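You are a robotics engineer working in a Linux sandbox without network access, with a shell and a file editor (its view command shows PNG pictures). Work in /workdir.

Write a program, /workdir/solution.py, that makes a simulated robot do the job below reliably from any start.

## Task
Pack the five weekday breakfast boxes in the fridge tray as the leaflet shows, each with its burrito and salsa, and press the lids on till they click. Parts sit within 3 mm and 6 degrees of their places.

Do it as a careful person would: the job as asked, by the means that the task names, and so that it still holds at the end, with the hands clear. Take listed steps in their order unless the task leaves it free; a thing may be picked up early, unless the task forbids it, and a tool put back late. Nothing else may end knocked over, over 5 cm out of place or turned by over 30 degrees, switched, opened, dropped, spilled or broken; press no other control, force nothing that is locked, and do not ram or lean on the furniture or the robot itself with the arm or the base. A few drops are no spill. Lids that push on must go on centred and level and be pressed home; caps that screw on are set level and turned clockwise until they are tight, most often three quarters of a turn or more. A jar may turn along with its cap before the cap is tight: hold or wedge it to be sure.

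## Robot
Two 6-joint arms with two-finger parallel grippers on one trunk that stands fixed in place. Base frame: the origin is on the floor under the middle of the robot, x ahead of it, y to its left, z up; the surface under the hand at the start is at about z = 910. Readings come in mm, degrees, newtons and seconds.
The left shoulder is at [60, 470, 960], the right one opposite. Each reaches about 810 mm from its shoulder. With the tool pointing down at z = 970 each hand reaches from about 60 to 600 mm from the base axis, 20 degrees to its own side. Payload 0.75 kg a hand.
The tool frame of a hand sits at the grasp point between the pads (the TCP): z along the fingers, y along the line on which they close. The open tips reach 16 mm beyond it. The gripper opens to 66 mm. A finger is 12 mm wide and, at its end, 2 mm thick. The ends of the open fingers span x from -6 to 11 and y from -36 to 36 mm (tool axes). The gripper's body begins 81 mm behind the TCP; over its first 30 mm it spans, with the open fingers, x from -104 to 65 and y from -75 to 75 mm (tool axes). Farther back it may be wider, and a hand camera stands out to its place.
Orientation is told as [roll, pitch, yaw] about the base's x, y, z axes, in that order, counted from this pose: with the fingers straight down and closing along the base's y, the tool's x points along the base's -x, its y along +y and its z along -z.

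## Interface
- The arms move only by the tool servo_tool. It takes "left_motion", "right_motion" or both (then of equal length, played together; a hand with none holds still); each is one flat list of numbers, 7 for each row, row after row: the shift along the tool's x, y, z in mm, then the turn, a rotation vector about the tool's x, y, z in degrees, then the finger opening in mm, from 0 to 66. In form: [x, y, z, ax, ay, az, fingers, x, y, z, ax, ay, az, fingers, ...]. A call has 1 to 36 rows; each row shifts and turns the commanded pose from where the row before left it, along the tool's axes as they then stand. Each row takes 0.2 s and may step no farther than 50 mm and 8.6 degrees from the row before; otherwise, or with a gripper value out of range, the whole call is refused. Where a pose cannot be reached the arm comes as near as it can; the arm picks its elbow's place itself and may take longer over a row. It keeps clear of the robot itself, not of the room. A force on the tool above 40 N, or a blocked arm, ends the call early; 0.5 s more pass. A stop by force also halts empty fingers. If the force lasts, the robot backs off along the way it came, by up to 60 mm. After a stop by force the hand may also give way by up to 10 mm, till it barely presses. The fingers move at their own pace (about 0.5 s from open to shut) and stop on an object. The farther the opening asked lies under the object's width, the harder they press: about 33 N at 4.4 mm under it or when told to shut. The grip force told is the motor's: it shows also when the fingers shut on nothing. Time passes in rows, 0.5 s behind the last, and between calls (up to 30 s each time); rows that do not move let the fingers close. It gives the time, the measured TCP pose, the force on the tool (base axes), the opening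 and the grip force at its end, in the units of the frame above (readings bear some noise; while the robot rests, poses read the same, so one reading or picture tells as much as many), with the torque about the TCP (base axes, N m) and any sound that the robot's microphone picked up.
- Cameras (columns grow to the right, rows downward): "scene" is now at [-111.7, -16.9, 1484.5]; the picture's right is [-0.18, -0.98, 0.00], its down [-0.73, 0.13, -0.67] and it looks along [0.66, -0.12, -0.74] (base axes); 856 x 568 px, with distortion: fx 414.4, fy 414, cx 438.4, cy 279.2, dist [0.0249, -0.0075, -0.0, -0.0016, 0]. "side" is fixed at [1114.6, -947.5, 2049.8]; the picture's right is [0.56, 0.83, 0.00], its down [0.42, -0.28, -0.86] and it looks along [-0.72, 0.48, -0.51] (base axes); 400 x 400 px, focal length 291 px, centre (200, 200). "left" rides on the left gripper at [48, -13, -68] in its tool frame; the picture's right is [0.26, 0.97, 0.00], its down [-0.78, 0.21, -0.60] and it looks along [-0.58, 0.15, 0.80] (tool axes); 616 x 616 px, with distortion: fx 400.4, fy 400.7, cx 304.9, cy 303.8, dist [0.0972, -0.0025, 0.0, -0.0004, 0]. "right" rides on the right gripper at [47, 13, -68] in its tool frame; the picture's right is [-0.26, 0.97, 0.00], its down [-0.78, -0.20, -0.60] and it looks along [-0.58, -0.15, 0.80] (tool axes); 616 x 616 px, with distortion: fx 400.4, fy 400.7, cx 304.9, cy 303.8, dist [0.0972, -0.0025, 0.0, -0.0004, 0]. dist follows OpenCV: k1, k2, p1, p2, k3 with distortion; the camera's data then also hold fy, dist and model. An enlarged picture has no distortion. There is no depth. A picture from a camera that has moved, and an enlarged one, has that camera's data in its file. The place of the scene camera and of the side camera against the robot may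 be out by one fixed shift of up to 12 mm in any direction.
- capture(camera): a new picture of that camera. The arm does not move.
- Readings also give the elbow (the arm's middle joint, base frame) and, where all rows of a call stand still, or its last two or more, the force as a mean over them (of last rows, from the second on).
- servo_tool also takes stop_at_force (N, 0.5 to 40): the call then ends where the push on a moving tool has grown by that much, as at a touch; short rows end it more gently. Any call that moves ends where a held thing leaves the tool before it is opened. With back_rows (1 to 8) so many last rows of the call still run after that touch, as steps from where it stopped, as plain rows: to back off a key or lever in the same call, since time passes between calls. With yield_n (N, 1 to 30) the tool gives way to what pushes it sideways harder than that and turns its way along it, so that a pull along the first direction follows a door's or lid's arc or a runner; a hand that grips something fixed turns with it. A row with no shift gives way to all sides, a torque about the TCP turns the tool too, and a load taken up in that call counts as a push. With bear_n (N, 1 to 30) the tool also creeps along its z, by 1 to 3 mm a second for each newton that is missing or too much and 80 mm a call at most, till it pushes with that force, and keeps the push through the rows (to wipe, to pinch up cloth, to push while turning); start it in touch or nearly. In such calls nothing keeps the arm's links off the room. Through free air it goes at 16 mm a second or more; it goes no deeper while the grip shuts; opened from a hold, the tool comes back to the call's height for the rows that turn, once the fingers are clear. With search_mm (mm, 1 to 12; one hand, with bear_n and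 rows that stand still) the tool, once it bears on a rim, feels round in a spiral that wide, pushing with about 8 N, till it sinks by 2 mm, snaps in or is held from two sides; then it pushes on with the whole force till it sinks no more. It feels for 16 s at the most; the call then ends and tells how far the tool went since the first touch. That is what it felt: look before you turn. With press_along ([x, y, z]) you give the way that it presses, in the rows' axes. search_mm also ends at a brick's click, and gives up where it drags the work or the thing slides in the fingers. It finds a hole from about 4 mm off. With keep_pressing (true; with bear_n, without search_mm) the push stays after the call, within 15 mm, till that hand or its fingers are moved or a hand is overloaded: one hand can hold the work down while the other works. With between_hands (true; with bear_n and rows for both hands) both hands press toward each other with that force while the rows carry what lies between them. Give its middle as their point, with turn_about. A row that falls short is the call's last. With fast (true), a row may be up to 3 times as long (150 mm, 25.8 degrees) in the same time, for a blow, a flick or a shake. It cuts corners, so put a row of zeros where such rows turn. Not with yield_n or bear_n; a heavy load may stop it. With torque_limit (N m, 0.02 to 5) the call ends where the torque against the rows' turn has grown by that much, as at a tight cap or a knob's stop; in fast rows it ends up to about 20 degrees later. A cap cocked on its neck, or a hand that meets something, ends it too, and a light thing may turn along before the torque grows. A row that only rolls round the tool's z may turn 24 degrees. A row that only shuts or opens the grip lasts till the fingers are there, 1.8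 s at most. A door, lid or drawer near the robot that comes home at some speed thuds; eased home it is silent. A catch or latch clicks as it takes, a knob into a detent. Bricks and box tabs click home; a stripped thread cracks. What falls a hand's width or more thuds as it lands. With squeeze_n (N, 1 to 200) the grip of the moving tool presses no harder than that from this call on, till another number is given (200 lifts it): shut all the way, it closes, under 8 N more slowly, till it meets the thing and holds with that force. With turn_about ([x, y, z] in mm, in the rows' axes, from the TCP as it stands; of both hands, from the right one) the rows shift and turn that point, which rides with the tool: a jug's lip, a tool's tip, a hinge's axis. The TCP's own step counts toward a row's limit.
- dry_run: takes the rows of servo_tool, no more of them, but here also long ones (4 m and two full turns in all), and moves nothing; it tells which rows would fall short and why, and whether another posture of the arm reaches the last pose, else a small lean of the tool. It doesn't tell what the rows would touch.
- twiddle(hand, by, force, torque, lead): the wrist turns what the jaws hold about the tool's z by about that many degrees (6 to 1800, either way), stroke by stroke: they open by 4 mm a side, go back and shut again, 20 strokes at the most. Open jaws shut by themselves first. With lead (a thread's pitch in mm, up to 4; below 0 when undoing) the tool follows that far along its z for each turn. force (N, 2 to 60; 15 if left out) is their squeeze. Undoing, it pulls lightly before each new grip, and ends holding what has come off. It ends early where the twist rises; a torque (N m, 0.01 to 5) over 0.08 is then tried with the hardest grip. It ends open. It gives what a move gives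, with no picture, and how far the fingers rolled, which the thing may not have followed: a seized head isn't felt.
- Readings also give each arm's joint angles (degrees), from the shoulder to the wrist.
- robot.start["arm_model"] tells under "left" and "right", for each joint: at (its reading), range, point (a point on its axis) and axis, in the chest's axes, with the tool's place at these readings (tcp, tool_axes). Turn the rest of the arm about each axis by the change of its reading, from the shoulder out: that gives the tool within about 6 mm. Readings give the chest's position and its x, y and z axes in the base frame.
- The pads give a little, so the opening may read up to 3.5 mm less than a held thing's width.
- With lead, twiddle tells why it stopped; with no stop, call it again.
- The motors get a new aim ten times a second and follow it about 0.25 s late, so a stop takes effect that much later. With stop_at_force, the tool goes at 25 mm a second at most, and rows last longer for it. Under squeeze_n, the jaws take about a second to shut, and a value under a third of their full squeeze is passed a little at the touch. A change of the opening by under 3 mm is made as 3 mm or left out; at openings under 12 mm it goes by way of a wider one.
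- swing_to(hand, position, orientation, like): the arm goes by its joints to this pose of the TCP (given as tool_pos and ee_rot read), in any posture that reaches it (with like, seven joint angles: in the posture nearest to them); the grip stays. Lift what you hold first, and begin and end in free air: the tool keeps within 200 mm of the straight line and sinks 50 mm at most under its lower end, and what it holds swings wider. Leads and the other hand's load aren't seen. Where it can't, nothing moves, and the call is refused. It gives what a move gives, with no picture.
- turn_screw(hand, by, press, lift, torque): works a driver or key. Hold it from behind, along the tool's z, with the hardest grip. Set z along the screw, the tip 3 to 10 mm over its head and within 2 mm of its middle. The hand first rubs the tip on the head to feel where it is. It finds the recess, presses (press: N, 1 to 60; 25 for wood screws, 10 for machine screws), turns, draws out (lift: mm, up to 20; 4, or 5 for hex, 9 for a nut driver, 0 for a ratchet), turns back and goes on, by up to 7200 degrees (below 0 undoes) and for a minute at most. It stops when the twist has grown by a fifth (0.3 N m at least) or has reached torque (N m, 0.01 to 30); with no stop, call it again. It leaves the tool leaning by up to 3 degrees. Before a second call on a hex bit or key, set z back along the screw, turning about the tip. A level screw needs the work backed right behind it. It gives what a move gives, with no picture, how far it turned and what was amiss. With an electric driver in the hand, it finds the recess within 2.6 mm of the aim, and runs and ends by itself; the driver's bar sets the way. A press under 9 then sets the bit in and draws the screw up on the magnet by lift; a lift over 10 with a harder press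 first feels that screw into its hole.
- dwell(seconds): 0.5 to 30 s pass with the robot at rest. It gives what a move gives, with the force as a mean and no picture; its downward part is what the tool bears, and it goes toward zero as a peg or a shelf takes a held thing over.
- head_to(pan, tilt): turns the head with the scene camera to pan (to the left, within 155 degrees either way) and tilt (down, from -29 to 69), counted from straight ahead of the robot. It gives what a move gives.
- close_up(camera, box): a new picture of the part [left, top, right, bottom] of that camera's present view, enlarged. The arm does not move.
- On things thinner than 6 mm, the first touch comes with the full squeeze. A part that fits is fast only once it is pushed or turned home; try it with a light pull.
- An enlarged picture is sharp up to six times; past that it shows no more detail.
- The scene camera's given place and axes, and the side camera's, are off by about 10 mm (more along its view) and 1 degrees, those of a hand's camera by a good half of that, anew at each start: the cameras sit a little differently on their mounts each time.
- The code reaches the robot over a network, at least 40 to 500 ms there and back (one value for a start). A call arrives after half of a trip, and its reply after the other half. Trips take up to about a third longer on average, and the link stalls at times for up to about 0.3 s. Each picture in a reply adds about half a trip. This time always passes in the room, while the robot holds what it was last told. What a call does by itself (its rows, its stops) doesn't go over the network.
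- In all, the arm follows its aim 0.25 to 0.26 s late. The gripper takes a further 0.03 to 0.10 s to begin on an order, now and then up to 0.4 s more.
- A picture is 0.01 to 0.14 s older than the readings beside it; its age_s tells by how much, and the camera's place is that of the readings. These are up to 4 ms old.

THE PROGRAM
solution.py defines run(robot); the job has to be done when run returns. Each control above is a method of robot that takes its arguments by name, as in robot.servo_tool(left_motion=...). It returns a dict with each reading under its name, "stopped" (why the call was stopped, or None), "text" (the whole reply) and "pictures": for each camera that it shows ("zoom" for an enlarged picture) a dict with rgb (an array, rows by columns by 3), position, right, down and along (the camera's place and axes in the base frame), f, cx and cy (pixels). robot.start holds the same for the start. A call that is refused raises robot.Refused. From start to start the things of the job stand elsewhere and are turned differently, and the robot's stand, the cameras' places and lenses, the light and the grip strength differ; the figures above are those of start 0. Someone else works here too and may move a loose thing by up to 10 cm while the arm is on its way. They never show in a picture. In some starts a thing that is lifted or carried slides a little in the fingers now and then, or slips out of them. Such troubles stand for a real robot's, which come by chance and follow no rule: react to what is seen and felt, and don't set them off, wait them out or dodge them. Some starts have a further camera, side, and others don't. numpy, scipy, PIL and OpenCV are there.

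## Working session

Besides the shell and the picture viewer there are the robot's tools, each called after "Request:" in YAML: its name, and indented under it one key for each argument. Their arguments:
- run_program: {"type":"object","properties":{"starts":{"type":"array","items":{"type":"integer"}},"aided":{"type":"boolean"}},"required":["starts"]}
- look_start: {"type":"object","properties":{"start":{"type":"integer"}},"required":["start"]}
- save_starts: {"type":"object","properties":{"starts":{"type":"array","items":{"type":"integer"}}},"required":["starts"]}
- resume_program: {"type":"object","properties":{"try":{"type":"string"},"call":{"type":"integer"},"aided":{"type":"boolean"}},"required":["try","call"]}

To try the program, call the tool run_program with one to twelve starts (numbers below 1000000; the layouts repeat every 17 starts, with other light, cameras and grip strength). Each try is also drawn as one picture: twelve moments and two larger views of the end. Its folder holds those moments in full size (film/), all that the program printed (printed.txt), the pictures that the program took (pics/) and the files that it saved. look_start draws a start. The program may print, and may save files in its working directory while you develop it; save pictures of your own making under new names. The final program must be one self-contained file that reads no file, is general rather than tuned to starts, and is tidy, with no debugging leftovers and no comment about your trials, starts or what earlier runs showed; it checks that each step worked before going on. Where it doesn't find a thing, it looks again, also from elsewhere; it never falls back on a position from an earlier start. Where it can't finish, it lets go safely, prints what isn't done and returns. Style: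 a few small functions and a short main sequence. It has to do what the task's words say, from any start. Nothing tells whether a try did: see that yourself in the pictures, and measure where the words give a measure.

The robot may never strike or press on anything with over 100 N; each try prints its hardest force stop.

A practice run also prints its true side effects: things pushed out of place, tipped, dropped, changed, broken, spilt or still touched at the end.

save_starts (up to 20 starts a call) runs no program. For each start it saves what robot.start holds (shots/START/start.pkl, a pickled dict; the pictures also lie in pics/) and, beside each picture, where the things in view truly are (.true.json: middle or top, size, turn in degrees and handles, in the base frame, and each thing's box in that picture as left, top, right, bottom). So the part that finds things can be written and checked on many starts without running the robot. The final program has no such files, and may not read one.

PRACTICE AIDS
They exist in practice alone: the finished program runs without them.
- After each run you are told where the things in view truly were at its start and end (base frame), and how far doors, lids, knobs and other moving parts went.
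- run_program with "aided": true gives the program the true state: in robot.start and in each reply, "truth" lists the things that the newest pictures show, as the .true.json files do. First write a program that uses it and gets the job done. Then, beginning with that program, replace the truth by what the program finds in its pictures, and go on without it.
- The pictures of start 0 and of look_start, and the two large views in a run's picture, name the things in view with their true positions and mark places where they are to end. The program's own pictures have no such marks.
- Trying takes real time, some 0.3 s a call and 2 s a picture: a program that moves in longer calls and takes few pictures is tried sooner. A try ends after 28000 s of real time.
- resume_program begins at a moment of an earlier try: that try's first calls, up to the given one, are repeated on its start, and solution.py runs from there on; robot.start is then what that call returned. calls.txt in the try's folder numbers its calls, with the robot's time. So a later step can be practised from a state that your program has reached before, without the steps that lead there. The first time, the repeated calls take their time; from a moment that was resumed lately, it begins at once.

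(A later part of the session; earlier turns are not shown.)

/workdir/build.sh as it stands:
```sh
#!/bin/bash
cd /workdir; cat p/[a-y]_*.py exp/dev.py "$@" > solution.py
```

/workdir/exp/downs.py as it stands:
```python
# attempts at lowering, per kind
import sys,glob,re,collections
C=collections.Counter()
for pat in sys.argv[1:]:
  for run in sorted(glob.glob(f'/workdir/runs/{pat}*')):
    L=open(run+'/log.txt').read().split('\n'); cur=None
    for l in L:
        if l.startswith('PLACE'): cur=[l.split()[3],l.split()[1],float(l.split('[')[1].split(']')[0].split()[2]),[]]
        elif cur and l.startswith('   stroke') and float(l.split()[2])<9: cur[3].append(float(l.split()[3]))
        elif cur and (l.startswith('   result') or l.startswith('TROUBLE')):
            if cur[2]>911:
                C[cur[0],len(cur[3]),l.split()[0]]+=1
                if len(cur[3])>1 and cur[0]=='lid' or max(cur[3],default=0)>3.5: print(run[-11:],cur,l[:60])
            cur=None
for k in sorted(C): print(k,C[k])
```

Request:
run_program:
  starts: [83,70,72,76,82,77,69,79,81,71,74,80]
  aided: true

```text
start 83: the program ran to its end; ended at 1992 s after 818 calls; force stops 0; side effects: none; picture: runs/034_start83/film.png
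truly, at the start (base frame, mm): fridge tray middle [556.0, -82.0, 918.0], turned -90.0 degrees; breakfast box middle [427.0, 293.0, 926.0], turned 174.0 degrees; red-taped burrito middle [364.0, 153.0, 931.0], turned -85.0 degrees; salsa cup middle [316.0, -209.0, 930.0], turned -99.0 degrees; breakfast box middle [675.0, 255.0, 926.0], turned 161.0 degrees; green-taped burrito middle [368.0, -145.0, 931.0], turned -87.0 degrees; salsa cup middle [409.0, -214.0, 930.0], turned -101.0 degrees; breakfast box middle [812.0, 255.0, 926.0], turned -167.0 degrees; red-taped burrito middle [376.0, 3.0, 931.0], turned -82.0 degrees; salsa cup middle [407.0, -276.0, 930.0], turned -2.0 degrees; breakfast box middle [333.0, 303.0, 926.0], turned -176.0 degrees; green-taped burrito middle [380.0, 85.0, 931.0], turned -93.0 degrees; salsa cup middle [328.0, -326.0, 930.0], turned 57.0 degrees; breakfast box middle [531.0, 279.0, 926.0], turned -179.0 degrees; red-taped burrito middle [374.0, -70.0, 931.0], turned -83.0 degrees; salsa cup middle [414.0, -336.0, 930.0], turned -91.0 degrees
truly, at the end (base frame, mm): fridge tray middle [556.0, -82.0, 918.0], turned -90.0 degrees; breakfast box middle [562.0, 91.0, 932.0], turned -90.0 degrees; red-taped burrito middle [588.0, 90.0, 941.0], turned -90.0 degrees; salsa cup middle [507.0, 4.0, 940.0], turned -59.0 degrees; breakfast box middle [564.0, 4.0, 932.0], turned -90.0 degrees; green-taped burrito middle [591.0, -167.0, 941.0], turned -90.0 degrees; salsa cup middle [506.0, 89.0, 940.0], turned -45.0 degrees; breakfast box middle [564.0, -83.0, 932.0], turned -90.0 degrees; red-taped burrito middle [590.0, -82.0, 941.0], turned -90.0 degrees; salsa cup middle [508.0, -82.0, 940.0], turned 69.0 degrees; breakfast box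 middle [566.0, -167.0, 932.0], turned -90.0 degrees; green-taped burrito middle [590.0, 3.0, 941.0], turned 90.0 degrees; salsa cup middle [509.0, -167.0, 940.0], turned 77.0 degrees; breakfast box middle [566.0, -254.0, 932.0], turned -91.0 degrees; red-taped burrito middle [593.0, -254.0, 941.0], turned -91.0 degrees; salsa cup middle [509.0, -252.0, 940.0], turned -120.0 degrees
Trying again: stopped in row 5 (left hand): the held thing left the to
Trying again: the clear lid does not go down
All five boxes are packed and their lids have clicked.

start 70: the program ran to its end; ended at 1888 s after 805 calls; force stops 0; side effects: none; picture: runs/034_start70/film.png
truly, at the start (base frame, mm): fridge tray middle [548.0, -85.0, 918.0], turned -89.0 degrees; breakfast box middle [421.0, 309.0, 926.0], turned -174.0 degrees; red-taped burrito middle [354.0, 160.0, 931.0], turned -95.0 degrees; salsa cup middle [328.0, -209.0, 930.0], turned -80.0 degrees; breakfast box middle [632.0, 254.0, 926.0], turned 167.0 degrees; green-taped burrito middle [359.0, -137.0, 931.0], turned -79.0 degrees; salsa cup middle [399.0, -208.0, 930.0], turned -88.0 degrees; breakfast box middle [784.0, 241.0, 926.0], turned -58.0 degrees; red-taped burrito middle [367.0, 6.0, 931.0], turned -95.0 degrees; salsa cup middle [402.0, -342.0, 930.0], turned -81.0 degrees; breakfast box middle [317.0, 350.0, 926.0], turned -169.0 degrees; green-taped burrito middle [349.0, 74.0, 931.0], turned -97.0 degrees; salsa cup middle [310.0, -346.0, 930.0], turned -92.0 degrees; breakfast box middle [516.0, 279.0, 926.0], turned -177.0 degrees; red-taped burrito middle [346.0, -66.0, 931.0], turned -90.0 degrees; salsa cup middle [306.0, -277.0, 930.0], turned -168.0 degrees
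truly, at the end (base frame, mm): fridge tray middle [548.0, -85.0, 918.0], turned -89.0 degrees; breakfast box middle [554.0, 87.0, 932.0], turned -89.0 degrees; red-taped burrito middle [581.0, 87.0, 941.0], turned -89.0 degrees; salsa cup middle [499.0, 1.0, 940.0], turned -9.0 degrees; breakfast box middle [557.0, 1.0, 932.0], turned -89.0 degrees; green-taped burrito middle [583.0, -171.0, 941.0], turned -89.0 degrees; salsa cup middle [498.0, 87.0, 940.0], turned -41.0 degrees; breakfast box middle [557.0, -86.0, 932.0], turned -89.0 degrees; red-taped burrito middle [582.0, -84.0, 941.0], turned -89.0 degrees; salsa cup middle [500.0, -86.0, 940.0], turned -130.0 degrees; breakfast box middle [558.0, -171.0, 932.0], turned -89.0 degrees; green-taped burrito middle [583.0, 2.0, 941.0], turned -88.0 degrees; salsa cup middle [501.0, -172.0, 940.0], turned 128.0 degrees; breakfast box middle [558.0, -258.0, 932.0], turned -89.0 degrees; red-taped burrito middle [584.0, -257.0, 941.0], turned -89.0 degrees; salsa cup middle [502.0, -258.0, 940.0], turned 127.0 degrees
Trying again: the clear lid has slipped
Trying again: a lid did not click
All five boxes are packed and their lids have clicked.

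start 72: the program ran to its end; ended at 2184 s after 944 calls; force stops 0; side effects: none; picture: runs/034_start72/film.png
truly, at the start (base frame, mm): fridge tray middle [546.0, -74.0, 918.0], turned -90.0 degrees; breakfast box middle [423.0, 277.0, 926.0], turned 176.0 degrees; red-taped burrito middle [352.0, 153.0, 931.0], turned -88.0 degrees; salsa cup middle [321.0, -211.0, 930.0], turned -91.0 degrees; breakfast box middle [641.0, 297.0, 926.0], turned 176.0 degrees; green-taped burrito middle [339.0, -153.0, 931.0], turned -90.0 degrees; salsa cup middle [402.0, -214.0, 930.0], turned -90.0 degrees; breakfast box middle [783.0, 203.0, 926.0], turned 82.0 degrees; red-taped burrito middle [349.0, -6.0, 931.0], turned -87.0 degrees; salsa cup middle [401.0, -279.0, 930.0], turned -157.0 degrees; breakfast box middle [329.0, 309.0, 926.0], turned 174.0 degrees; green-taped burrito middle [349.0, 64.0, 931.0], turned -98.0 degrees; salsa cup middle [323.0, -319.0, 930.0], turned -121.0 degrees; breakfast box middle [524.0, 285.0, 926.0], turned -5.0 degrees; red-taped burrito middle [372.0, -75.0, 931.0], turned -90.0 degrees; salsa cup middle [403.0, -354.0, 930.0], turned -78.0 degrees
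truly, at the end (base frame, mm): fridge tray middle [546.0, -74.0, 918.0], turned -90.0 degrees; breakfast box middle [555.0, 99.0, 932.0], turned -89.0 degrees; red-taped burrito middle [581.0, 99.0, 941.0], turned -90.0 degrees; salsa cup middle [499.0, 12.0, 940.0], turned -50.0 degrees; breakfast box middle [555.0, 12.0, 932.0], turned -90.0 degrees; green-taped burrito middle [581.0, -161.0, 941.0], turned 91.0 degrees; salsa cup middle [497.0, 97.0, 940.0], turned -39.0 degrees; breakfast box middle [555.0, -74.0, 932.0], turned -90.0 degrees; red-taped burrito middle [579.0, -246.0, 941.0], turned -89.0 degrees; salsa cup middle [498.0, -74.0, 940.0], turned -77.0 degrees; breakfast box middle [555.0, -161.0, 932.0], turned -90.0 degrees; green-taped burrito middle [582.0, 12.0, 941.0], turned -90.0 degrees; salsa cup middle [498.0, -160.0, 940.0], turned -120.0 degrees; breakfast box middle [554.0, -246.0, 932.0], turned -89.0 degrees; red-taped burrito middle [579.0, -74.0, 941.0], turned -90.0 degrees; salsa cup middle [496.0, -248.0, 940.0], turned 171.0 degrees
Trying again: stopped in row 18 (right hand): the held thing left the 
Trying again: the red burrito has moved
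Trying again: stopped in row 7 (right hand): the held thing left the t
All five boxes are packed and their lids have clicked.

start 76: the program ran to its end; ended at 1715 s after 752 calls; force stops 0; side effects: none; picture: runs/034_start76/film.png
truly, at the start (base frame, mm): fridge tray middle [551.0, 37.0, 918.0], turned -90.0 degrees; breakfast box middle [435.0, 405.0, 926.0], turned -178.0 degrees; red-taped burrito middle [374.0, 252.0, 931.0], turned -85.0 degrees; salsa cup middle [303.0, -113.0, 930.0], turned 179.0 degrees; breakfast box middle [622.0, 407.0, 926.0], turned 6.0 degrees; green-taped burrito middle [378.0, -32.0, 931.0], turned -94.0 degrees; salsa cup middle [385.0, -101.0, 930.0], turned -95.0 degrees; breakfast box middle [790.0, 382.0, 926.0], turned 29.0 degrees; red-taped burrito middle [356.0, 99.0, 931.0], turned -95.0 degrees; salsa cup middle [399.0, -172.0, 930.0], turned -106.0 degrees; breakfast box middle [345.0, 404.0, 926.0], turned 178.0 degrees; green-taped burrito middle [358.0, 174.0, 931.0], turned -75.0 degrees; salsa cup middle [313.0, -206.0, 930.0], turned -99.0 degrees; breakfast box middle [536.0, 424.0, 926.0], turned 179.0 degrees; red-taped burrito middle [362.0, 32.0, 931.0], turned -88.0 degrees; salsa cup middle [442.0, -243.0, 930.0], turned -65.0 degrees
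truly, at the end (base frame, mm): fridge tray middle [551.0, 37.0, 918.0], turned -90.0 degrees; breakfast box middle [558.0, 208.0, 932.0], turned -90.0 degrees; red-taped burrito middle [584.0, 208.0, 941.0], turned -90.0 degrees; salsa cup middle [502.0, 123.0, 940.0], turned -159.0 degrees; breakfast box middle [559.0, 123.0, 932.0], turned -90.0 degrees; green-taped burrito middle [586.0, -48.0, 941.0], turned -89.0 degrees; salsa cup middle [501.0, 208.0, 940.0], turned 5.0 degrees; breakfast box middle [560.0, 38.0, 932.0], turned -89.0 degrees; red-taped burrito middle [584.0, 38.0, 941.0], turned -89.0 degrees; salsa cup middle [502.0, 36.0, 940.0], turned -77.0 degrees; breakfast box middle [561.0, -49.0, 932.0], turned -90.0 degrees; green-taped burrito middle [585.0, 122.0, 941.0], turned -90.0 degrees; salsa cup middle [504.0, -50.0, 940.0], turned -161.0 degrees; breakfast box middle [560.0, -135.0, 932.0], turned -90.0 degrees; red-taped burrito middle [586.0, -136.0, 941.0], turned -90.0 degrees; salsa cup middle [503.0, -136.0, 940.0], turned -6.0 degrees
Trying again: the red burrito has moved
All five boxes are packed and their lids have clicked.

start 82: the program ran to its end; ended at 1692 s after 697 calls; force stops 0; side effects: none; picture: runs/034_start82/film.png
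truly, at the start (base frame, mm): fridge tray middle [546.0, -74.0, 918.0], turned -90.0 degrees; breakfast box middle [429.0, 318.0, 926.0], turned -175.0 degrees; red-taped burrito middle [350.0, 167.0, 931.0], turned -87.0 degrees; salsa cup middle [303.0, -211.0, 930.0], turned -82.0 degrees; breakfast box middle [614.0, 278.0, 926.0], turned 177.0 degrees; green-taped burrito middle [357.0, -140.0, 931.0], turned -88.0 degrees; salsa cup middle [397.0, -216.0, 930.0], turned -98.0 degrees; breakfast box middle [762.0, 265.0, 926.0], turned -70.0 degrees; red-taped burrito middle [365.0, -3.0, 931.0], turned -95.0 degrees; salsa cup middle [333.0, -272.0, 930.0], turned -89.0 degrees; breakfast box middle [345.0, 325.0, 926.0], turned 179.0 degrees; green-taped burrito middle [358.0, 85.0, 931.0], turned -68.0 degrees; salsa cup middle [350.0, -339.0, 930.0], turned -85.0 degrees; breakfast box middle [522.0, 273.0, 926.0], turned 180.0 degrees; red-taped burrito middle [366.0, -81.0, 931.0], turned -88.0 degrees; salsa cup middle [451.0, -340.0, 930.0], turned 71.0 degrees
truly, at the end (base frame, mm): fridge tray middle [547.0, -73.0, 918.0], turned -90.0 degrees; breakfast box middle [555.0, 98.0, 932.0], turned -90.0 degrees; red-taped burrito middle [582.0, 99.0, 941.0], turned -90.0 degrees; salsa cup middle [500.0, 13.0, 940.0], turned -27.0 degrees; breakfast box middle [556.0, 13.0, 932.0], turned -90.0 degrees; green-taped burrito middle [581.0, -159.0, 941.0], turned -90.0 degrees; salsa cup middle [498.0, 98.0, 940.0], turned -27.0 degrees; breakfast box middle [555.0, -73.0, 932.0], turned -90.0 degrees; red-taped burrito middle [580.0, -73.0, 941.0], turned -89.0 degrees; salsa cup middle [498.0, -73.0, 940.0], turned -32.0 degrees; breakfast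 box middle [556.0, -160.0, 932.0], turned -90.0 degrees; green-taped burrito middle [581.0, 13.0, 941.0], turned -91.0 degrees; salsa cup middle [499.0, -159.0, 940.0], turned -62.0 degrees; breakfast box middle [556.0, -245.0, 932.0], turned -90.0 degrees; red-taped burrito middle [580.0, -245.0, 941.0], turned -90.0 degrees; salsa cup middle [498.0, -244.0, 940.0], turned -32.0 degrees
Trying again: the green box has moved
Trying again: stopped in row 5 (left hand): the held thing left the to
All five boxes are packed and their lids have clicked.

start 77: the program ran to its end; ended at 1815 s after 789 calls; force stops 0; side effects: none; picture: runs/034_start77/film.png
truly, at the start (base frame, mm): fridge tray middle [558.0, -86.0, 918.0], turned -90.0 degrees; breakfast box middle [438.0, 277.0, 926.0], turned -178.0 degrees; red-taped burrito middle [352.0, 141.0, 931.0], turned -94.0 degrees; salsa cup middle [291.0, -217.0, 930.0], turned -54.0 degrees; breakfast box middle [599.0, 282.0, 926.0], turned -177.0 degrees; green-taped burrito middle [340.0, -136.0, 931.0], turned -95.0 degrees; salsa cup middle [365.0, -202.0, 930.0], turned -90.0 degrees; breakfast box middle [728.0, 295.0, 926.0], turned 140.0 degrees; red-taped burrito middle [365.0, -2.0, 931.0], turned -85.0 degrees; salsa cup middle [313.0, -285.0, 930.0], turned -92.0 degrees; breakfast box middle [336.0, 303.0, 926.0], turned 175.0 degrees; green-taped burrito middle [376.0, 75.0, 931.0], turned -88.0 degrees; salsa cup middle [306.0, -348.0, 930.0], turned 166.0 degrees; breakfast box middle [518.0, 292.0, 926.0], turned -178.0 degrees; red-taped burrito middle [375.0, -66.0, 931.0], turned -92.0 degrees; salsa cup middle [397.0, -351.0, 930.0], turned 173.0 degrees
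truly, at the end (base frame, mm): fridge tray middle [558.0, -86.0, 918.0], turned -90.0 degrees; breakfast box middle [566.0, 86.0, 932.0], turned -90.0 degrees; red-taped burrito middle [591.0, 86.0, 941.0], turned -90.0 degrees; salsa cup middle [510.0, -1.0, 940.0], turned -3.0 degrees; breakfast box middle [567.0, -1.0, 932.0], turned -90.0 degrees; green-taped burrito middle [593.0, -171.0, 941.0], turned -89.0 degrees; salsa cup middle [510.0, 87.0, 940.0], turned -56.0 degrees; breakfast box middle [566.0, -88.0, 932.0], turned -90.0 degrees; red-taped burrito middle [593.0, -87.0, 941.0], turned -89.0 degrees; salsa cup middle [509.0, -88.0, 940.0], turned -11.0 degrees; breakfast box middle [567.0, -171.0, 932.0], turned -90.0 degrees; green-taped burrito middle [592.0, -2.0, 941.0], turned 90.0 degrees; salsa cup middle [510.0, -172.0, 940.0], turned -162.0 degrees; breakfast box middle [568.0, -258.0, 932.0], turned -90.0 degrees; red-taped burrito middle [593.0, -258.0, 941.0], turned -90.0 degrees; salsa cup middle [512.0, -258.0, 940.0], turned 146.0 degrees
All five boxes are packed and their lids have clicked.

start 69: the program ran to its end; ended at 1849 s after 843 calls; force stops 0; side effects: none; picture: runs/034_start69/film.png
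truly, at the start (base frame, mm): fridge tray middle [546.0, 26.0, 918.0], turned -90.0 degrees; breakfast box middle [448.0, 406.0, 926.0], turned -179.0 degrees; red-taped burrito middle [355.0, 247.0, 931.0], turned -87.0 degrees; salsa cup middle [342.0, -119.0, 930.0], turned -96.0 degrees; breakfast box middle [705.0, 445.0, 926.0], turned 14.0 degrees; green-taped burrito middle [368.0, -56.0, 931.0], turned -90.0 degrees; salsa cup middle [403.0, -131.0, 930.0], turned -95.0 degrees; breakfast box middle [774.0, 304.0, 926.0], turned -88.0 degrees; red-taped burrito middle [353.0, 113.0, 931.0], turned -86.0 degrees; salsa cup middle [391.0, -229.0, 930.0], turned -98.0 degrees; breakfast box middle [350.0, 386.0, 926.0], turned -13.0 degrees; green-taped burrito middle [370.0, 180.0, 931.0], turned -85.0 degrees; salsa cup middle [324.0, -219.0, 930.0], turned -65.0 degrees; breakfast box middle [586.0, 380.0, 926.0], turned -19.0 degrees; red-taped burrito middle [342.0, 30.0, 931.0], turned -86.0 degrees; salsa cup middle [461.0, -228.0, 930.0], turned -165.0 degrees
truly, at the end (base frame, mm): fridge tray middle [547.0, 26.0, 918.0], turned -90.0 degrees; breakfast box middle [555.0, 198.0, 932.0], turned -90.0 degrees; red-taped burrito middle [580.0, 198.0, 941.0], turned -90.0 degrees; salsa cup middle [499.0, 113.0, 940.0], turned -76.0 degrees; breakfast box middle [556.0, 112.0, 932.0], turned -91.0 degrees; green-taped burrito middle [581.0, -59.0, 941.0], turned -90.0 degrees; salsa cup middle [499.0, 198.0, 940.0], turned -23.0 degrees; breakfast box middle [557.0, 28.0, 932.0], turned -90.0 degrees; red-taped burrito middle [582.0, 28.0, 941.0], turned -89.0 degrees; salsa cup middle [500.0, 28.0, 940.0], turned -44.0 degrees; breakfast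 box middle [555.0, -60.0, 932.0], turned -90.0 degrees; green-taped burrito middle [582.0, 113.0, 941.0], turned -91.0 degrees; salsa cup middle [499.0, -59.0, 940.0], turned -134.0 degrees; breakfast box middle [555.0, -146.0, 932.0], turned -89.0 degrees; red-taped burrito middle [581.0, -146.0, 941.0], turned -90.0 degrees; salsa cup middle [499.0, -145.0, 940.0], turned 178.0 degrees
Trying again: stopped in row 11 (left hand): the held thing left the t
Trying again: the orange box does not go down
Trying again: the yellow box does not go down
Trying again: stopped in row 8 (left hand): the held thing left the to
Trying again: stopped in row 17 (right hand): the held thing left the 
All five boxes are packed and their lids have clicked.

start 79: the program ran to its end; ended at 1636 s after 701 calls; force stops 0; side effects: none; picture: runs/034_start79/film.png
truly, at the start (base frame, mm): fridge tray middle [546.0, -74.0, 918.0], turned -90.0 degrees; breakfast box middle [423.0, 358.0, 926.0], turned -9.0 degrees; red-taped burrito middle [356.0, 160.0, 931.0], turned -85.0 degrees; salsa cup middle [323.0, -199.0, 930.0], turned -72.0 degrees; breakfast box middle [603.0, 274.0, 926.0], turned 176.0 degrees; green-taped burrito middle [374.0, -131.0, 931.0], turned -89.0 degrees; salsa cup middle [402.0, -215.0, 930.0], turned -83.0 degrees; breakfast box middle [755.0, 345.0, 926.0], turned -55.0 degrees; red-taped burrito middle [374.0, 7.0, 931.0], turned -88.0 degrees; salsa cup middle [317.0, -266.0, 930.0], turned -99.0 degrees; breakfast box middle [315.0, 308.0, 926.0], turned 5.0 degrees; green-taped burrito middle [340.0, 80.0, 931.0], turned -90.0 degrees; salsa cup middle [319.0, -342.0, 930.0], turned -64.0 degrees; breakfast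 box middle [518.0, 292.0, 926.0], turned -178.0 degrees; red-taped burrito middle [364.0, -59.0, 931.0], turned -92.0 degrees; salsa cup middle [422.0, -351.0, 930.0], turned 148.0 degrees
truly, at the end (base frame, mm): fridge tray middle [547.0, -73.0, 918.0], turned -90.0 degrees; breakfast box middle [556.0, 99.0, 932.0], turned -90.0 degrees; red-taped burrito middle [582.0, 100.0, 941.0], turned -90.0 degrees; salsa cup middle [498.0, 14.0, 940.0], turned 8.0 degrees; breakfast box middle [556.0, 14.0, 932.0], turned -90.0 degrees; green-taped burrito middle [581.0, -160.0, 941.0], turned -90.0 degrees; salsa cup middle [499.0, 99.0, 940.0], turned -38.0 degrees; breakfast box middle [555.0, -74.0, 932.0], turned -91.0 degrees; red-taped burrito middle [579.0, -75.0, 941.0], turned -90.0 degrees; salsa cup middle [498.0, -73.0, 940.0], turned -35.0 degrees; breakfast box middle [556.0, -160.0, 932.0], turned -90.0 degrees; green-taped burrito middle [581.0, 13.0, 941.0], turned -90.0 degrees; salsa cup middle [498.0, -160.0, 940.0], turned -51.0 degrees; breakfast box middle [554.0, -247.0, 932.0], turned -90.0 degrees; red-taped burrito middle [580.0, -247.0, 941.0], turned -90.0 degrees; salsa cup middle [498.0, -245.0, 940.0], turned 40.0 degrees
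Trying again: the red burrito has moved
All five boxes are packed and their lids have clicked.

start 81: the program ran to its end; ended at 2498 s after 1104 calls; force stops 0; side effects: none; picture: runs/034_start81/film.png
truly, at the start (base frame, mm): fridge tray middle [546.0, 58.0, 918.0], turned -89.0 degrees; breakfast box middle [425.0, 392.0, 926.0], turned 178.0 degrees; red-taped burrito middle [364.0, 255.0, 931.0], turned -80.0 degrees; salsa cup middle [304.0, -126.0, 930.0], turned 62.0 degrees; breakfast box middle [655.0, 391.0, 926.0], turned 166.0 degrees; green-taped burrito middle [359.0, -50.0, 931.0], turned -89.0 degrees; salsa cup middle [400.0, -111.0, 930.0], turned -86.0 degrees; breakfast box middle [795.0, 429.0, 926.0], turned 13.0 degrees; red-taped burrito middle [346.0, 97.0, 931.0], turned -92.0 degrees; salsa cup middle [367.0, -178.0, 930.0], turned -90.0 degrees; breakfast box middle [335.0, 415.0, 926.0], turned -173.0 degrees; green-taped burrito middle [345.0, 166.0, 931.0], turned -92.0 degrees; salsa cup middle [324.0, -244.0, 930.0], turned 69.0 degrees; breakfast box middle [560.0, 414.0, 926.0], turned -179.0 degrees; red-taped burrito middle [340.0, 34.0, 931.0], turned -87.0 degrees; salsa cup middle [435.0, -234.0, 930.0], turned 45.0 degrees
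truly, at the end (base frame, mm): fridge tray middle [546.0, 58.0, 918.0], turned -89.0 degrees; breakfast box middle [549.0, 230.0, 932.0], turned -89.0 degrees; red-taped burrito middle [575.0, 230.0, 941.0], turned -90.0 degrees; salsa cup middle [496.0, 143.0, 940.0], turned 83.0 degrees; breakfast box middle [553.0, 144.0, 932.0], turned -89.0 degrees; green-taped burrito middle [582.0, -26.0, 941.0], turned -90.0 degrees; salsa cup middle [492.0, 228.0, 940.0], turned 4.0 degrees; breakfast box middle [554.0, 58.0, 932.0], turned -89.0 degrees; red-taped burrito middle [580.0, 57.0, 941.0], turned -89.0 degrees; salsa cup middle [497.0, 55.0, 940.0], turned -19.0 degrees; breakfast box middle [556.0, -27.0, 932.0], turned -90.0 degrees; green-taped burrito middle [579.0, 145.0, 941.0], turned -89.0 degrees; salsa cup middle [500.0, -28.0, 940.0], turned 110.0 degrees; breakfast box middle [557.0, -114.0, 932.0], turned -89.0 degrees; red-taped burrito middle [582.0, -113.0, 941.0], turned -89.0 degrees; salsa cup middle [502.0, -114.0, 940.0], turned 109.0 degrees
Trying again: the yellow box does not go down
Trying again: the yellow box does not go down
Trying again: the clear lid does not go down
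Trying again: the clear lid does not go down
Trying again: the clear lid does not go down
All five boxes are packed and their lids have clicked.

start 71: the program ran to its end; ended at 1810 s after 732 calls; force stops 0; side effects: none; picture: runs/034_start71/film.png
truly, at the start (base frame, mm): fridge tray middle [546.0, -74.0, 918.0], turned -90.0 degrees; breakfast box middle [430.0, 292.0, 926.0], turned 178.0 degrees; red-taped burrito middle [354.0, 147.0, 931.0], turned -78.0 degrees; salsa cup middle [328.0, -203.0, 930.0], turned -169.0 degrees; breakfast box middle [632.0, 294.0, 926.0], turned 176.0 degrees; green-taped burrito middle [366.0, -133.0, 931.0], turned -83.0 degrees; salsa cup middle [400.0, -199.0, 930.0], turned -85.0 degrees; breakfast box middle [767.0, 273.0, 926.0], turned -55.0 degrees; red-taped burrito middle [367.0, -1.0, 931.0], turned -82.0 degrees; salsa cup middle [335.0, -290.0, 930.0], turned -112.0 degrees; breakfast box middle [340.0, 380.0, 926.0], turned 173.0 degrees; green-taped burrito middle [350.0, 72.0, 931.0], turned -88.0 degrees; salsa cup middle [308.0, -366.0, 930.0], turned 26.0 degrees; breakfast box middle [534.0, 302.0, 926.0], turned 169.0 degrees; red-taped burrito middle [362.0, -67.0, 931.0], turned -88.0 degrees; salsa cup middle [432.0, -341.0, 930.0], turned -94.0 degrees
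truly, at the end (base frame, mm): fridge tray middle [547.0, -73.0, 918.0], turned -90.0 degrees; breakfast box middle [556.0, 98.0, 932.0], turned -90.0 degrees; red-taped burrito middle [581.0, 98.0, 941.0], turned 90.0 degrees; salsa cup middle [498.0, 12.0, 940.0], turned -131.0 degrees; breakfast box middle [555.0, 14.0, 932.0], turned -90.0 degrees; green-taped burrito middle [580.0, -159.0, 941.0], turned -89.0 degrees; salsa cup middle [500.0, 99.0, 940.0], turned -48.0 degrees; breakfast box middle [555.0, -73.0, 932.0], turned -91.0 degrees; red-taped burrito middle [582.0, -246.0, 941.0], turned -90.0 degrees; salsa cup middle [499.0, -74.0, 940.0], turned -43.0 degrees; breakfast box middle [555.0, -159.0, 932.0], turned -90.0 degrees; green-taped burrito middle [581.0, 14.0, 941.0], turned -90.0 degrees; salsa cup middle [498.0, -159.0, 940.0], turned 119.0 degrees; breakfast box middle [556.0, -246.0, 932.0], turned -90.0 degrees; red-taped burrito middle [581.0, -73.0, 941.0], turned -90.0 degrees; salsa cup middle [499.0, -245.0, 940.0], turned -21.0 degrees
Trying again: the green cup has moved
All five boxes are packed and their lids have clicked.

start 74: the program ran to its end; ended at 1809 s after 759 calls; force stops 0; side effects: none; picture: runs/034_start74/film.png
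truly, at the start (base frame, mm): fridge tray middle [546.0, -88.0, 918.0], turned -91.0 degrees; breakfast box middle [429.0, 313.0, 926.0], turned -179.0 degrees; red-taped burrito middle [337.0, 153.0, 931.0], turned -92.0 degrees; salsa cup middle [314.0, -215.0, 930.0], turned 179.0 degrees; breakfast box middle [725.0, 406.0, 926.0], turned 7.0 degrees; green-taped burrito middle [368.0, -144.0, 931.0], turned -89.0 degrees; salsa cup middle [376.0, -212.0, 930.0], turned -87.0 degrees; breakfast box middle [757.0, 251.0, 926.0], turned 79.0 degrees; red-taped burrito middle [342.0, 12.0, 931.0], turned -100.0 degrees; salsa cup middle [367.0, -277.0, 930.0], turned -90.0 degrees; breakfast box middle [345.0, 308.0, 926.0], turned -176.0 degrees; green-taped burrito middle [358.0, 92.0, 931.0], turned -90.0 degrees; salsa cup middle [322.0, -351.0, 930.0], turned -94.0 degrees; breakfast box middle [571.0, 293.0, 926.0], turned 149.0 degrees; red-taped burrito middle [366.0, -81.0, 931.0], turned -86.0 degrees; salsa cup middle [443.0, -348.0, 930.0], turned -93.0 degrees
truly, at the end (base frame, mm): fridge tray middle [546.0, -88.0, 918.0], turned -91.0 degrees; breakfast box middle [555.0, 82.0, 932.0], turned -91.0 degrees; red-taped burrito middle [582.0, 83.0, 941.0], turned -90.0 degrees; salsa cup middle [498.0, -1.0, 940.0], turned -167.0 degrees; breakfast box middle [556.0, -2.0, 932.0], turned -91.0 degrees; green-taped burrito middle [580.0, -175.0, 941.0], turned -91.0 degrees; salsa cup middle [499.0, 83.0, 940.0], turned -48.0 degrees; breakfast box middle [555.0, -88.0, 932.0], turned -90.0 degrees; red-taped burrito middle [580.0, -88.0, 941.0], turned -90.0 degrees; salsa cup middle [499.0, -88.0, 940.0], turned -131.0 degrees; breakfast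 box middle [554.0, -174.0, 932.0], turned -91.0 degrees; green-taped burrito middle [582.0, -3.0, 941.0], turned -90.0 degrees; salsa cup middle [497.0, -174.0, 940.0], turned -74.0 degrees; breakfast box middle [553.0, -259.0, 932.0], turned -90.0 degrees; red-taped burrito middle [578.0, -259.0, 941.0], turned -90.0 degrees; salsa cup middle [497.0, -259.0, 940.0], turned 177.0 degrees
Trying again: stopped in row 16 (left hand): the held thing left the t
Trying again: stopped in row 12 (right hand): the held thing left the 
Trying again: the clear lid does not go down
All five boxes are packed and their lids have clicked.

start 80: the program ran to its end; ended at 1987 s after 782 calls; force stops 0; side effects: none; picture: runs/034_start80/film.png
truly, at the start (base frame, mm): fridge tray middle [546.0, 40.0, 918.0], turned -89.0 degrees; breakfast box middle [428.0, 398.0, 926.0], turned -177.0 degrees; red-taped burrito middle [364.0, 265.0, 931.0], turned -82.0 degrees; salsa cup middle [332.0, -114.0, 930.0], turned -90.0 degrees; breakfast box middle [604.0, 435.0, 926.0], turned -177.0 degrees; green-taped burrito middle [355.0, -48.0, 931.0], turned -93.0 degrees; salsa cup middle [395.0, -119.0, 930.0], turned -89.0 degrees; breakfast box middle [761.0, 362.0, 926.0], turned 114.0 degrees; red-taped burrito middle [339.0, 98.0, 931.0], turned -88.0 degrees; salsa cup middle [328.0, -179.0, 930.0], turned -170.0 degrees; breakfast box middle [348.0, 405.0, 926.0], turned 179.0 degrees; green-taped burrito middle [340.0, 159.0, 931.0], turned -91.0 degrees; salsa cup middle [319.0, -251.0, 930.0], turned -80.0 degrees; breakfast box middle [518.0, 384.0, 926.0], turned -178.0 degrees; red-taped burrito middle [371.0, 32.0, 931.0], turned -89.0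 degrees; salsa cup middle [447.0, -240.0, 930.0], turned -110.0 degrees
truly, at the end (base frame, mm): fridge tray middle [546.0, 40.0, 918.0], turned -89.0 degrees; breakfast box middle [553.0, 211.0, 932.0], turned -89.0 degrees; red-taped burrito middle [578.0, 211.0, 941.0], turned -89.0 degrees; salsa cup middle [497.0, 127.0, 940.0], turned -40.0 degrees; breakfast box middle [554.0, 127.0, 932.0], turned -89.0 degrees; green-taped burrito middle [581.0, -44.0, 941.0], turned -89.0 degrees; salsa cup middle [497.0, 210.0, 940.0], turned -16.0 degrees; breakfast box middle [555.0, 41.0, 932.0], turned -89.0 degrees; red-taped burrito middle [580.0, 42.0, 941.0], turned -88.0 degrees; salsa cup middle [498.0, 39.0, 940.0], turned -103.0 degrees; breakfast box middle [556.0, -44.0, 932.0], turned -89.0 degrees; green-taped burrito middle [580.0, 126.0, 941.0], turned -89.0 degrees; salsa cup middle [499.0, -46.0, 940.0], turned -152.0 degrees; breakfast box middle [558.0, -131.0, 932.0], turned -88.0 degrees; red-taped burrito middle [582.0, -131.0, 941.0], turned -89.0 degrees; salsa cup middle [501.0, -132.0, 940.0], turned -50.0 degrees
Trying again: stopped in row 32 (left hand): the held thing left the t
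Trying again: the red box has moved
Trying again: stopped in row 5 (left hand): the held thing left the to
Trying again: the clear lid does not go down
Trying again: the clear lid does not go down
All five boxes are packed and their lids have clicked.
```

```bash
cd /workdir; ./build.sh; python3 exp/score.py 034; python3 exp/downs.py 034; grep -c dwell runs/034*/log.txt | tr '\n' ' '; grep -h -A14 "^DRAG" runs/034_start{83,72}/log.txt | grep -v "^   ~" | cut -c1-150 | head -50
```

```text
034_start69 t=1849 worst 2.6 []
034_start70 t=1888 worst 2.7 []
034_start71 t=1810 worst 2.1 []
034_start72 t=2184 worst 2.7 []
034_start74 t=1809 worst 2.9 []
034_start76 t=1715 worst 2.1 []
034_start77 t=1815 worst 2.2 []
034_start79 t=1636 worst 2.7 []
034_start80 t=1987 worst 2.5 []
034_start81 t=2498 worst 3.0 []
    box(-2.3,-0.1)  bur(-1.8,-0.5)/0.7  !!cup(-2.8,-1.1)/1.1  lid -
034_start82 t=1691 worst 1.8 []
034_start83 t=1992 worst 3.2 []
    box(1.7,0.0)  !!bur(3.2,0.0)/1.6  cup(1.2,2.0)/1.1  lid -
034_start69 ['box', '152', 915.9, [4.5, 3.9]] TROUBLE in place the orange box does not go down
034_start74 ['lid', '691', 943.1, [5.8, 5.7]] TROUBLE in place the clear lid does not go down
034_start76 ['lid', '517', 942.6, [6.3, -1.1]]    result [ 0.4 -0.3 -0.   0.4 -0.   0.1]
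034_start80 ['lid', '516', 943.0, [4.4, 4.0]] TROUBLE in place the clear lid does not go down
034_start80 ['lid', '668', 942.9, [4.5, 4.4]] TROUBLE in place the clear lid does not go down
034_start81 ['box', '95', 925.3, [3.6, 0.9]]    result [0.  0.3 0.  0.1 0.3 0.3]
034_start81 ['lid', '726', 942.6, [14.3, 14.1]] TROUBLE in place the clear lid does not go down
034_start81 ['lid', '987', 942.7, [12.7, 11.7]] TROUBLE in place the clear lid does not go down
('box', 0, 'TROUBLE') 4
('box', 1, 'result') 61
('box', 2, 'TROUBLE') 1
('box', 2, 'result') 17
('box', 3, 'result') 4
('box', 4, 'result') 3
('burrito', 0, 'TROUBLE') 1
('burrito', 1, 'result') 48
('burrito', 2, 'result') 12
('burrito', 3, 'result') 2
('cup', 0, 'TROUBLE') 1
('cup', 1, 'result') 33
('cup', 2, 'result') 20
('cup', 3, 'result') 7
('lid', 1, 'result') 60
('lid', 2, 'TROUBLE') 5
('lid', 2, 'result') 1
runs/034_start69/log.txt:5 runs/034_start70/log.txt:2 runs/034_start71/log.txt:0 runs/034_start72/log.txt:3 runs/034_start74/log.txt:3 runs/034_start76/log.txt:0 runs/034_start77/log.txt:0 runs/034_start79/log.txt:1 runs/034_start80/log.txt:4 runs/034_start81/log.txt:78 runs/034_start82/log.txt:2 runs/034_start83/log.txt:3 DRAG 246 (807,262,910,-76)
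  look 250 l t=626 ybox:1.00/24
INSPECT 250 [807.4 261.6]
   fingers 253 66.0 -> 65.8 0.1 1.4s
  look 254 l t=639 ybox:1.00/78
  look 257 l t=650 ybox:1.00/27
   settle 257 1.2 n 0 d=573
   stroke 258 12 -0.7 n 1 [ 1.3  0.5  0.   1.4  0.5 -0. ] F [9.1, -3.3, 0.0]
   settle 258 1.5 n 0 d=573
   touch Lp-81/-58 [  0. -75.   2.] [787.9 340.1 940.5]
   stroke 260 0 1.2 n 2 [0.9 0.4 0.  1.1 0.4 0.1] F [5.6, -1.5, -0.5]
   fingers 261 0 -> 2.0 33.2 1.3s
   fingers 263 21 -> 21.0 0.1 1.4s
--
DRAG 749 (770,-405,910,81)
  look 753 r t=1818 
INSPECT 753 [ 769.6 -404.6]
   fingers 756 66.0 -> 65.8 0.1 1.5s
  look 757 r t=1831 clid:1.00/67
  look 760 r t=1842 
   settle 760 1.0 n 0 d=579
   stroke 761 12 0.7 n 1 [1.7 1.3 0.  1.3 1.3 0.1] F [4.0, 0.2, -0.3]
   settle 762 0.5 n 1 d=579
   touch Rp58/-55 (0, -90, 0) [ 803.8 -469.4  935.3]
   stroke 764 0 3.7 n 2 [ 0.5 -2.1  0.   0.5 -2.1  0.2] F [10.2, 1.0, 4.1]
INSPECT 766 [ 725.1 -397.2]
   fingers 769 66.0 -> 66.1 0.0 1.6s
  look 770 r t=1871  +clear lid(684,-387,910,78)
ADVANCE 770
--
DRAG 328 (784,195,910,171)
  look 332 l t=784 ybox:1.00/87
   settle 332 1.4 n 0 d=559
   stroke 333 12 0.4 n 1 [-1.4  0.3  0.  -1.4  0.3 -0.2] F [0.7, -0.3, -0.9]
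   settle 333 1.4 n 0 d=559
   touch Lp58/-52 [75.  0.  2.] [732.3 232.6 937.1]
   stroke 334 0 1.1 n 1 [-1.1  1.   0.  -1.2  1.  -0. ] F [-3.0, 2.0, 0.2]
   fingers 335 0 -> 2.0 30.6 1.3s
   fingers 337 21 -> 20.9 0.2 1.3s
INSPECT 338 [748.4 201.8]
   fingers 341 66.0 -> 65.9 0.0 1.5s
  look 342 l t=811  +yellow box(712,209,910,171)
ADVANCE 342
--
DRAG 881 (784,-407,910,119)
  look 885 r t=2056 
INSPECT 885 [ 784.2 -407.1]
   fingers 887 66.0 -> 65.9 0.0 1.5s
  look 888 r t=2066 clid:1.00/89
  look 890 r t=2074 
```

```bash
cd /workdir; awk '/PICK.*lid/{f=1} f' runs/034_start81/log.txt | grep -E "PICK|PLACE|load|stroke.*-0.5|TROUBLE|REJECT|snap|~|result" | cut -c1-170 | head -90
```

```text
PICK 683 clear lid (542,-312,911,86) R-30/28
   stroke 692 0 -0.5 n 2 [ 1.1  1.  -0.   1.1  0.7  0.1] F [0.2, 0.1, -0.1]
   load 697 0.89/46 held [-0.  0. -0.  0.  0.  0.] op 54.5
PLACE 697 clear lid [310.   0. 910.] 90
   load 701 0.92/48 held [-0.  0. -0.  0.  0.  0.] op 54.5
   stroke 703 12 -0.6 n 1 [-0.5  0.5  0.3 -0.6  0.5 -0.3] F [2.3, 3.3, 0.4]
   load 706 0.83/46 held [-0.  0. -0.  0.  0.  0.] op 54.5
   stroke 708 -0.5 1.8 n 1 [ 0.4  0.6  0.3  0.2  0.6 -0.3] F [0.3, 0.6, 0.7]
   result [ 1.1  0.1 -0.7  0.   0.   0.4]
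PICK 718 clear lid (310,1,909,90) L-30/28
   load 726 0.93/45 held [-0. -0.  0.  0.  0.  0.] op 54.5
PLACE 726 clear lid [553.3 234.1 942.6] 1
   ~ 732 box[551, 229, 932][0, -1, 0] bur[577, 230, 941][1, 0, 0] cup[494, 228, 940][1, 0, 0]
   ~ 733 box[552, 229, 932][1, 0, 0] bur[578, 229, 941][1, -1, 0] cup[495, 228, 940][1, 0, 0]
   ~ 734 box[553, 229, 932][1, 0, 0] cup[495, 227, 940][0, -1, 0] bur[581, 57, 941][1, 0, 0]
   stroke 734 -0.5 14.3 n 2 [ 2.8 -0.7 -0.6  2.8 -2.7  0.6] F [-4.7, 3.0, 9.1]
   ~ 736 box[550, 230, 932][-3, 1, 0] bur[576, 230, 941][-2, 1, 0] cup[493, 228, 940][-2, 1, 0]
   ~ 737 box[551, 230, 932][1, 0, 0]
   ~ 738 box[551, 229, 932][0, -1, 0] cup[494, 228, 940][1, 0, 0]
   stroke 738 -0.5 14.1 n 2 [ 0.9 -0.  -0.3  1.  -1.   0.3] F [-2.2, -0.5, 13.9]
   ~ 739 bur[577, 230, 941][1, 0, 0]
TROUBLE in place the clear lid does not go down
   ~ 741 box[550, 230, 932][-1, 1, 0] bur[575, 230, 941][-2, 0, 0] cup[493, 228, 940][-1, 0, 0]
PICK 754 clear lid (309,-1,909,91) L-30/35
   load 767 1.00/45 held [-0. -0.  0. -0.  0. -0.] op 54.8
PLACE 767 clear lid [552.9 233.7 942.7] 1
   stroke 771 12 -3.1 n 1 [-0.2 -0.2  0.  -0.2 -0.5 -0. ] F [0.6, 0.0, -0.6]
   ~ 772 cup[492, 228, 940][-1, 0, 0]
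   stroke 772 -0.5 2.0 n 1 [-0.4  0.4  0.2 -0.4  0.  -0.2] F [-2.1, 1.4, -1.7]
   result [-0.4  0.2  0.   0.7  0.1 -0.1]
   ~ 779 box[549, 230, 932][-1, 0, 0]
   stroke 779 1 1.2 n 1 [-0.5  0.6  0.  -0.5  0.6 -0.1] F [2.1, -0.9, 1.1]
   ! 781 servo_tool None ['heard: snap']
PICK 784 clear lid (635,-307,913,90) R-30/46
   load 798 1.00/50 held [-0.  0. -0.  0.  0.  0.] op 54.5
PLACE 798 clear lid [350.  40. 910.] 90
   load 802 0.87/53 held [ 0.4 -0.2 -4.5  0.3  0.6  0.1] op 54.0
   load 808 1.00/53 held [-0.  0. -0.  0.  0. -0.] op 54.0
   stroke 811 -0.5 3.9 n 2 [ 2.4  1.5  0.2  1.1  1.5 -0.2] F [-1.6, -0.1, 1.9]
   stroke 816 -0.5 3.7 n 2 [ 1.9  1.   0.5  0.   1.  -0.5] F [0.0, -1.8, 2.6]
TROUBLE in place the clear lid does not go down
PICK 829 clear lid (636,-305,910,90) R-30/41
   load 841 0.98/47 held [ 0. -0.  0. -0. -0. -0.] op 54.5
PLACE 841 clear lid [310.  40. 910.] 90
   load 845 1.00/49 held [ 0. -0.  0. -0. -0. -0.] op 54.0
   load 849 0.80/51 held [-0.4  0.4 -5.  -0.1  2.5  0.6] op 54.0
   stroke 854 -0.5 2.5 n 3 [-0.5  1.3  0.2  0.1  1.3 -0.2] F [0.5, 0.8, 2.9]
   result [ 0.9  0.6  0.  -0.1 -0.9 -0.6]
PICK 864 clear lid (310,41,910,89) L-30/28
   load 874 0.93/45 held [ 0.  0.  0.  0.  0. -0.] op 54.5
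PLACE 874 clear lid [555.6 147.3 943.3] 1
   ~ 879 box[553, 144, 932][0, 1, 0]
   ~ 880 bur[579, 145, 941][0, 1, 0]
   stroke 880 -0.5 -0.1 n 2 [ 0.5  1.2 -0.2  0.5  0.7  0.2] F [-0.8, -0.1, -0.2]
   result [ 0.5  0.9  0.   0.2 -0.2 -0.2]
   ! 889 servo_tool None ['heard: snap']
PICK 892 clear lid (778,-316,910,171) R-30/46
   load 910 1.00/50 held [ 0. -0.  0.  0.  0. -0.] op 54.5
PLACE 910 clear lid [350.  40. 910.] 90
   load 916 0.98/51 held [ 0. -0.  0.  0.  0. -0.] op 54.5
   stroke 919 12 0.4 n 1 [-0.5 -0.5 -0.4 -1.5 -0.5  0.4] F [4.6, 4.0, -0.5]
   load 922 0.81/52 held [ 0. -0.  0.  0.  0. -0.] op 54.5
   stroke 927 -0.5 0.5 n 1 [ 1.1 -0.  -0.3  1.7 -0.   0.3] F [-0.8, -0.2, 0.2]
   result [-0.1 -0.9  0.3 -0.1 -0.8 -0.7]
PICK 937 clear lid (351,40,910,-91) L-30/35
   stroke 942 0 0.9 n 1 [-1.5 -0.   0.  -1.5  0.3 -0. ] F [-0.5, -0.5, 1.1]
   load 945 0.93/45 held [-0. -0. -0. -0.  0.  0.] op 54.5
PLACE 945 clear lid [557.7  62.1 942.8] 1
   stroke 954 -0.5 0.6 n 1 [ 0.4 -0.   0.3  0.4  0.2 -0.3] F [4.4, -6.4, 2.2]
   result [ 0.4  0.1  0.   0.5 -0.1 -0.1]
   ~ 963 bur[580, 57, 941][-1, 0, 0]
   ! 964 servo_tool None ['heard: snap']
PICK 973 clear lid (442,-426,910,97) R-30/41
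   stroke 982 0 0.6 n 1 [ 0.1 -0.2  0.   0.1 -0.5  0.2] F [-0.4, 0.5, -0.4]
   load 987 0.84/49 held [-0. -0.  0. -0. -0. -0.] op 54.5
PLACE 987 clear lid [558.8 -24.5 942.7] 1
   ~ 994 bur[581, -26, 941][0, 1, 0]
   ~ 995 bur[582, -26, 941][1, 0, 0] box[555, -27, 932][0, 1, 0] cup[499, -28, 940][0, 1, 0]
   ~ 996 bur[582, -25, 941][0, 1, 0] box[556, -27, 932][1, 0, 0] cup[500, -28, 940][1, 0, 0]
   stroke 996 -0.5 12.7 n 2 [ 1.5  2.   0.8  1.6  1.2 -0.8] F [-1.0, -1.0, 5.1]
   ~ 998 bur[582, -26, 941][0, -1, 0]
   ~ 1000 bur[583, -26, 941][1, 0, 0] box[557, -27, 932][1, 0, 0]
   stroke 1000 -0.5 11.7 n 2 [ 2.4  1.8  1.1  2.4  1.6 -1.1] F [-3.5, -3.2, 9.1]
TROUBLE in place the clear lid does not go down
   ~ 1003 bur[582, -26, 941][-1, 0, 0] box[556, -27, 932][-1, 0, 0]
PICK 1019 clear lid (441,-427,910,96) R-30/46
   stroke 1027 0 0.1 n 1 [-0.5  0.2  0.  -0.5  0.2  0.2] F [-2.9, 1.1, -1.1]
   load 1032 1.00/48 held [-0. -0.  0. -0.  0.  0.] op 54.5
PLACE 1032 clear lid [559.4 -23.8 942.7] 1
   stroke 1041 -0.5 0.5 n 1 [ 0.5 -0.1 -0.1  0.5  0.7  0.1] F [-4.0, -5.9, -2.1]
```

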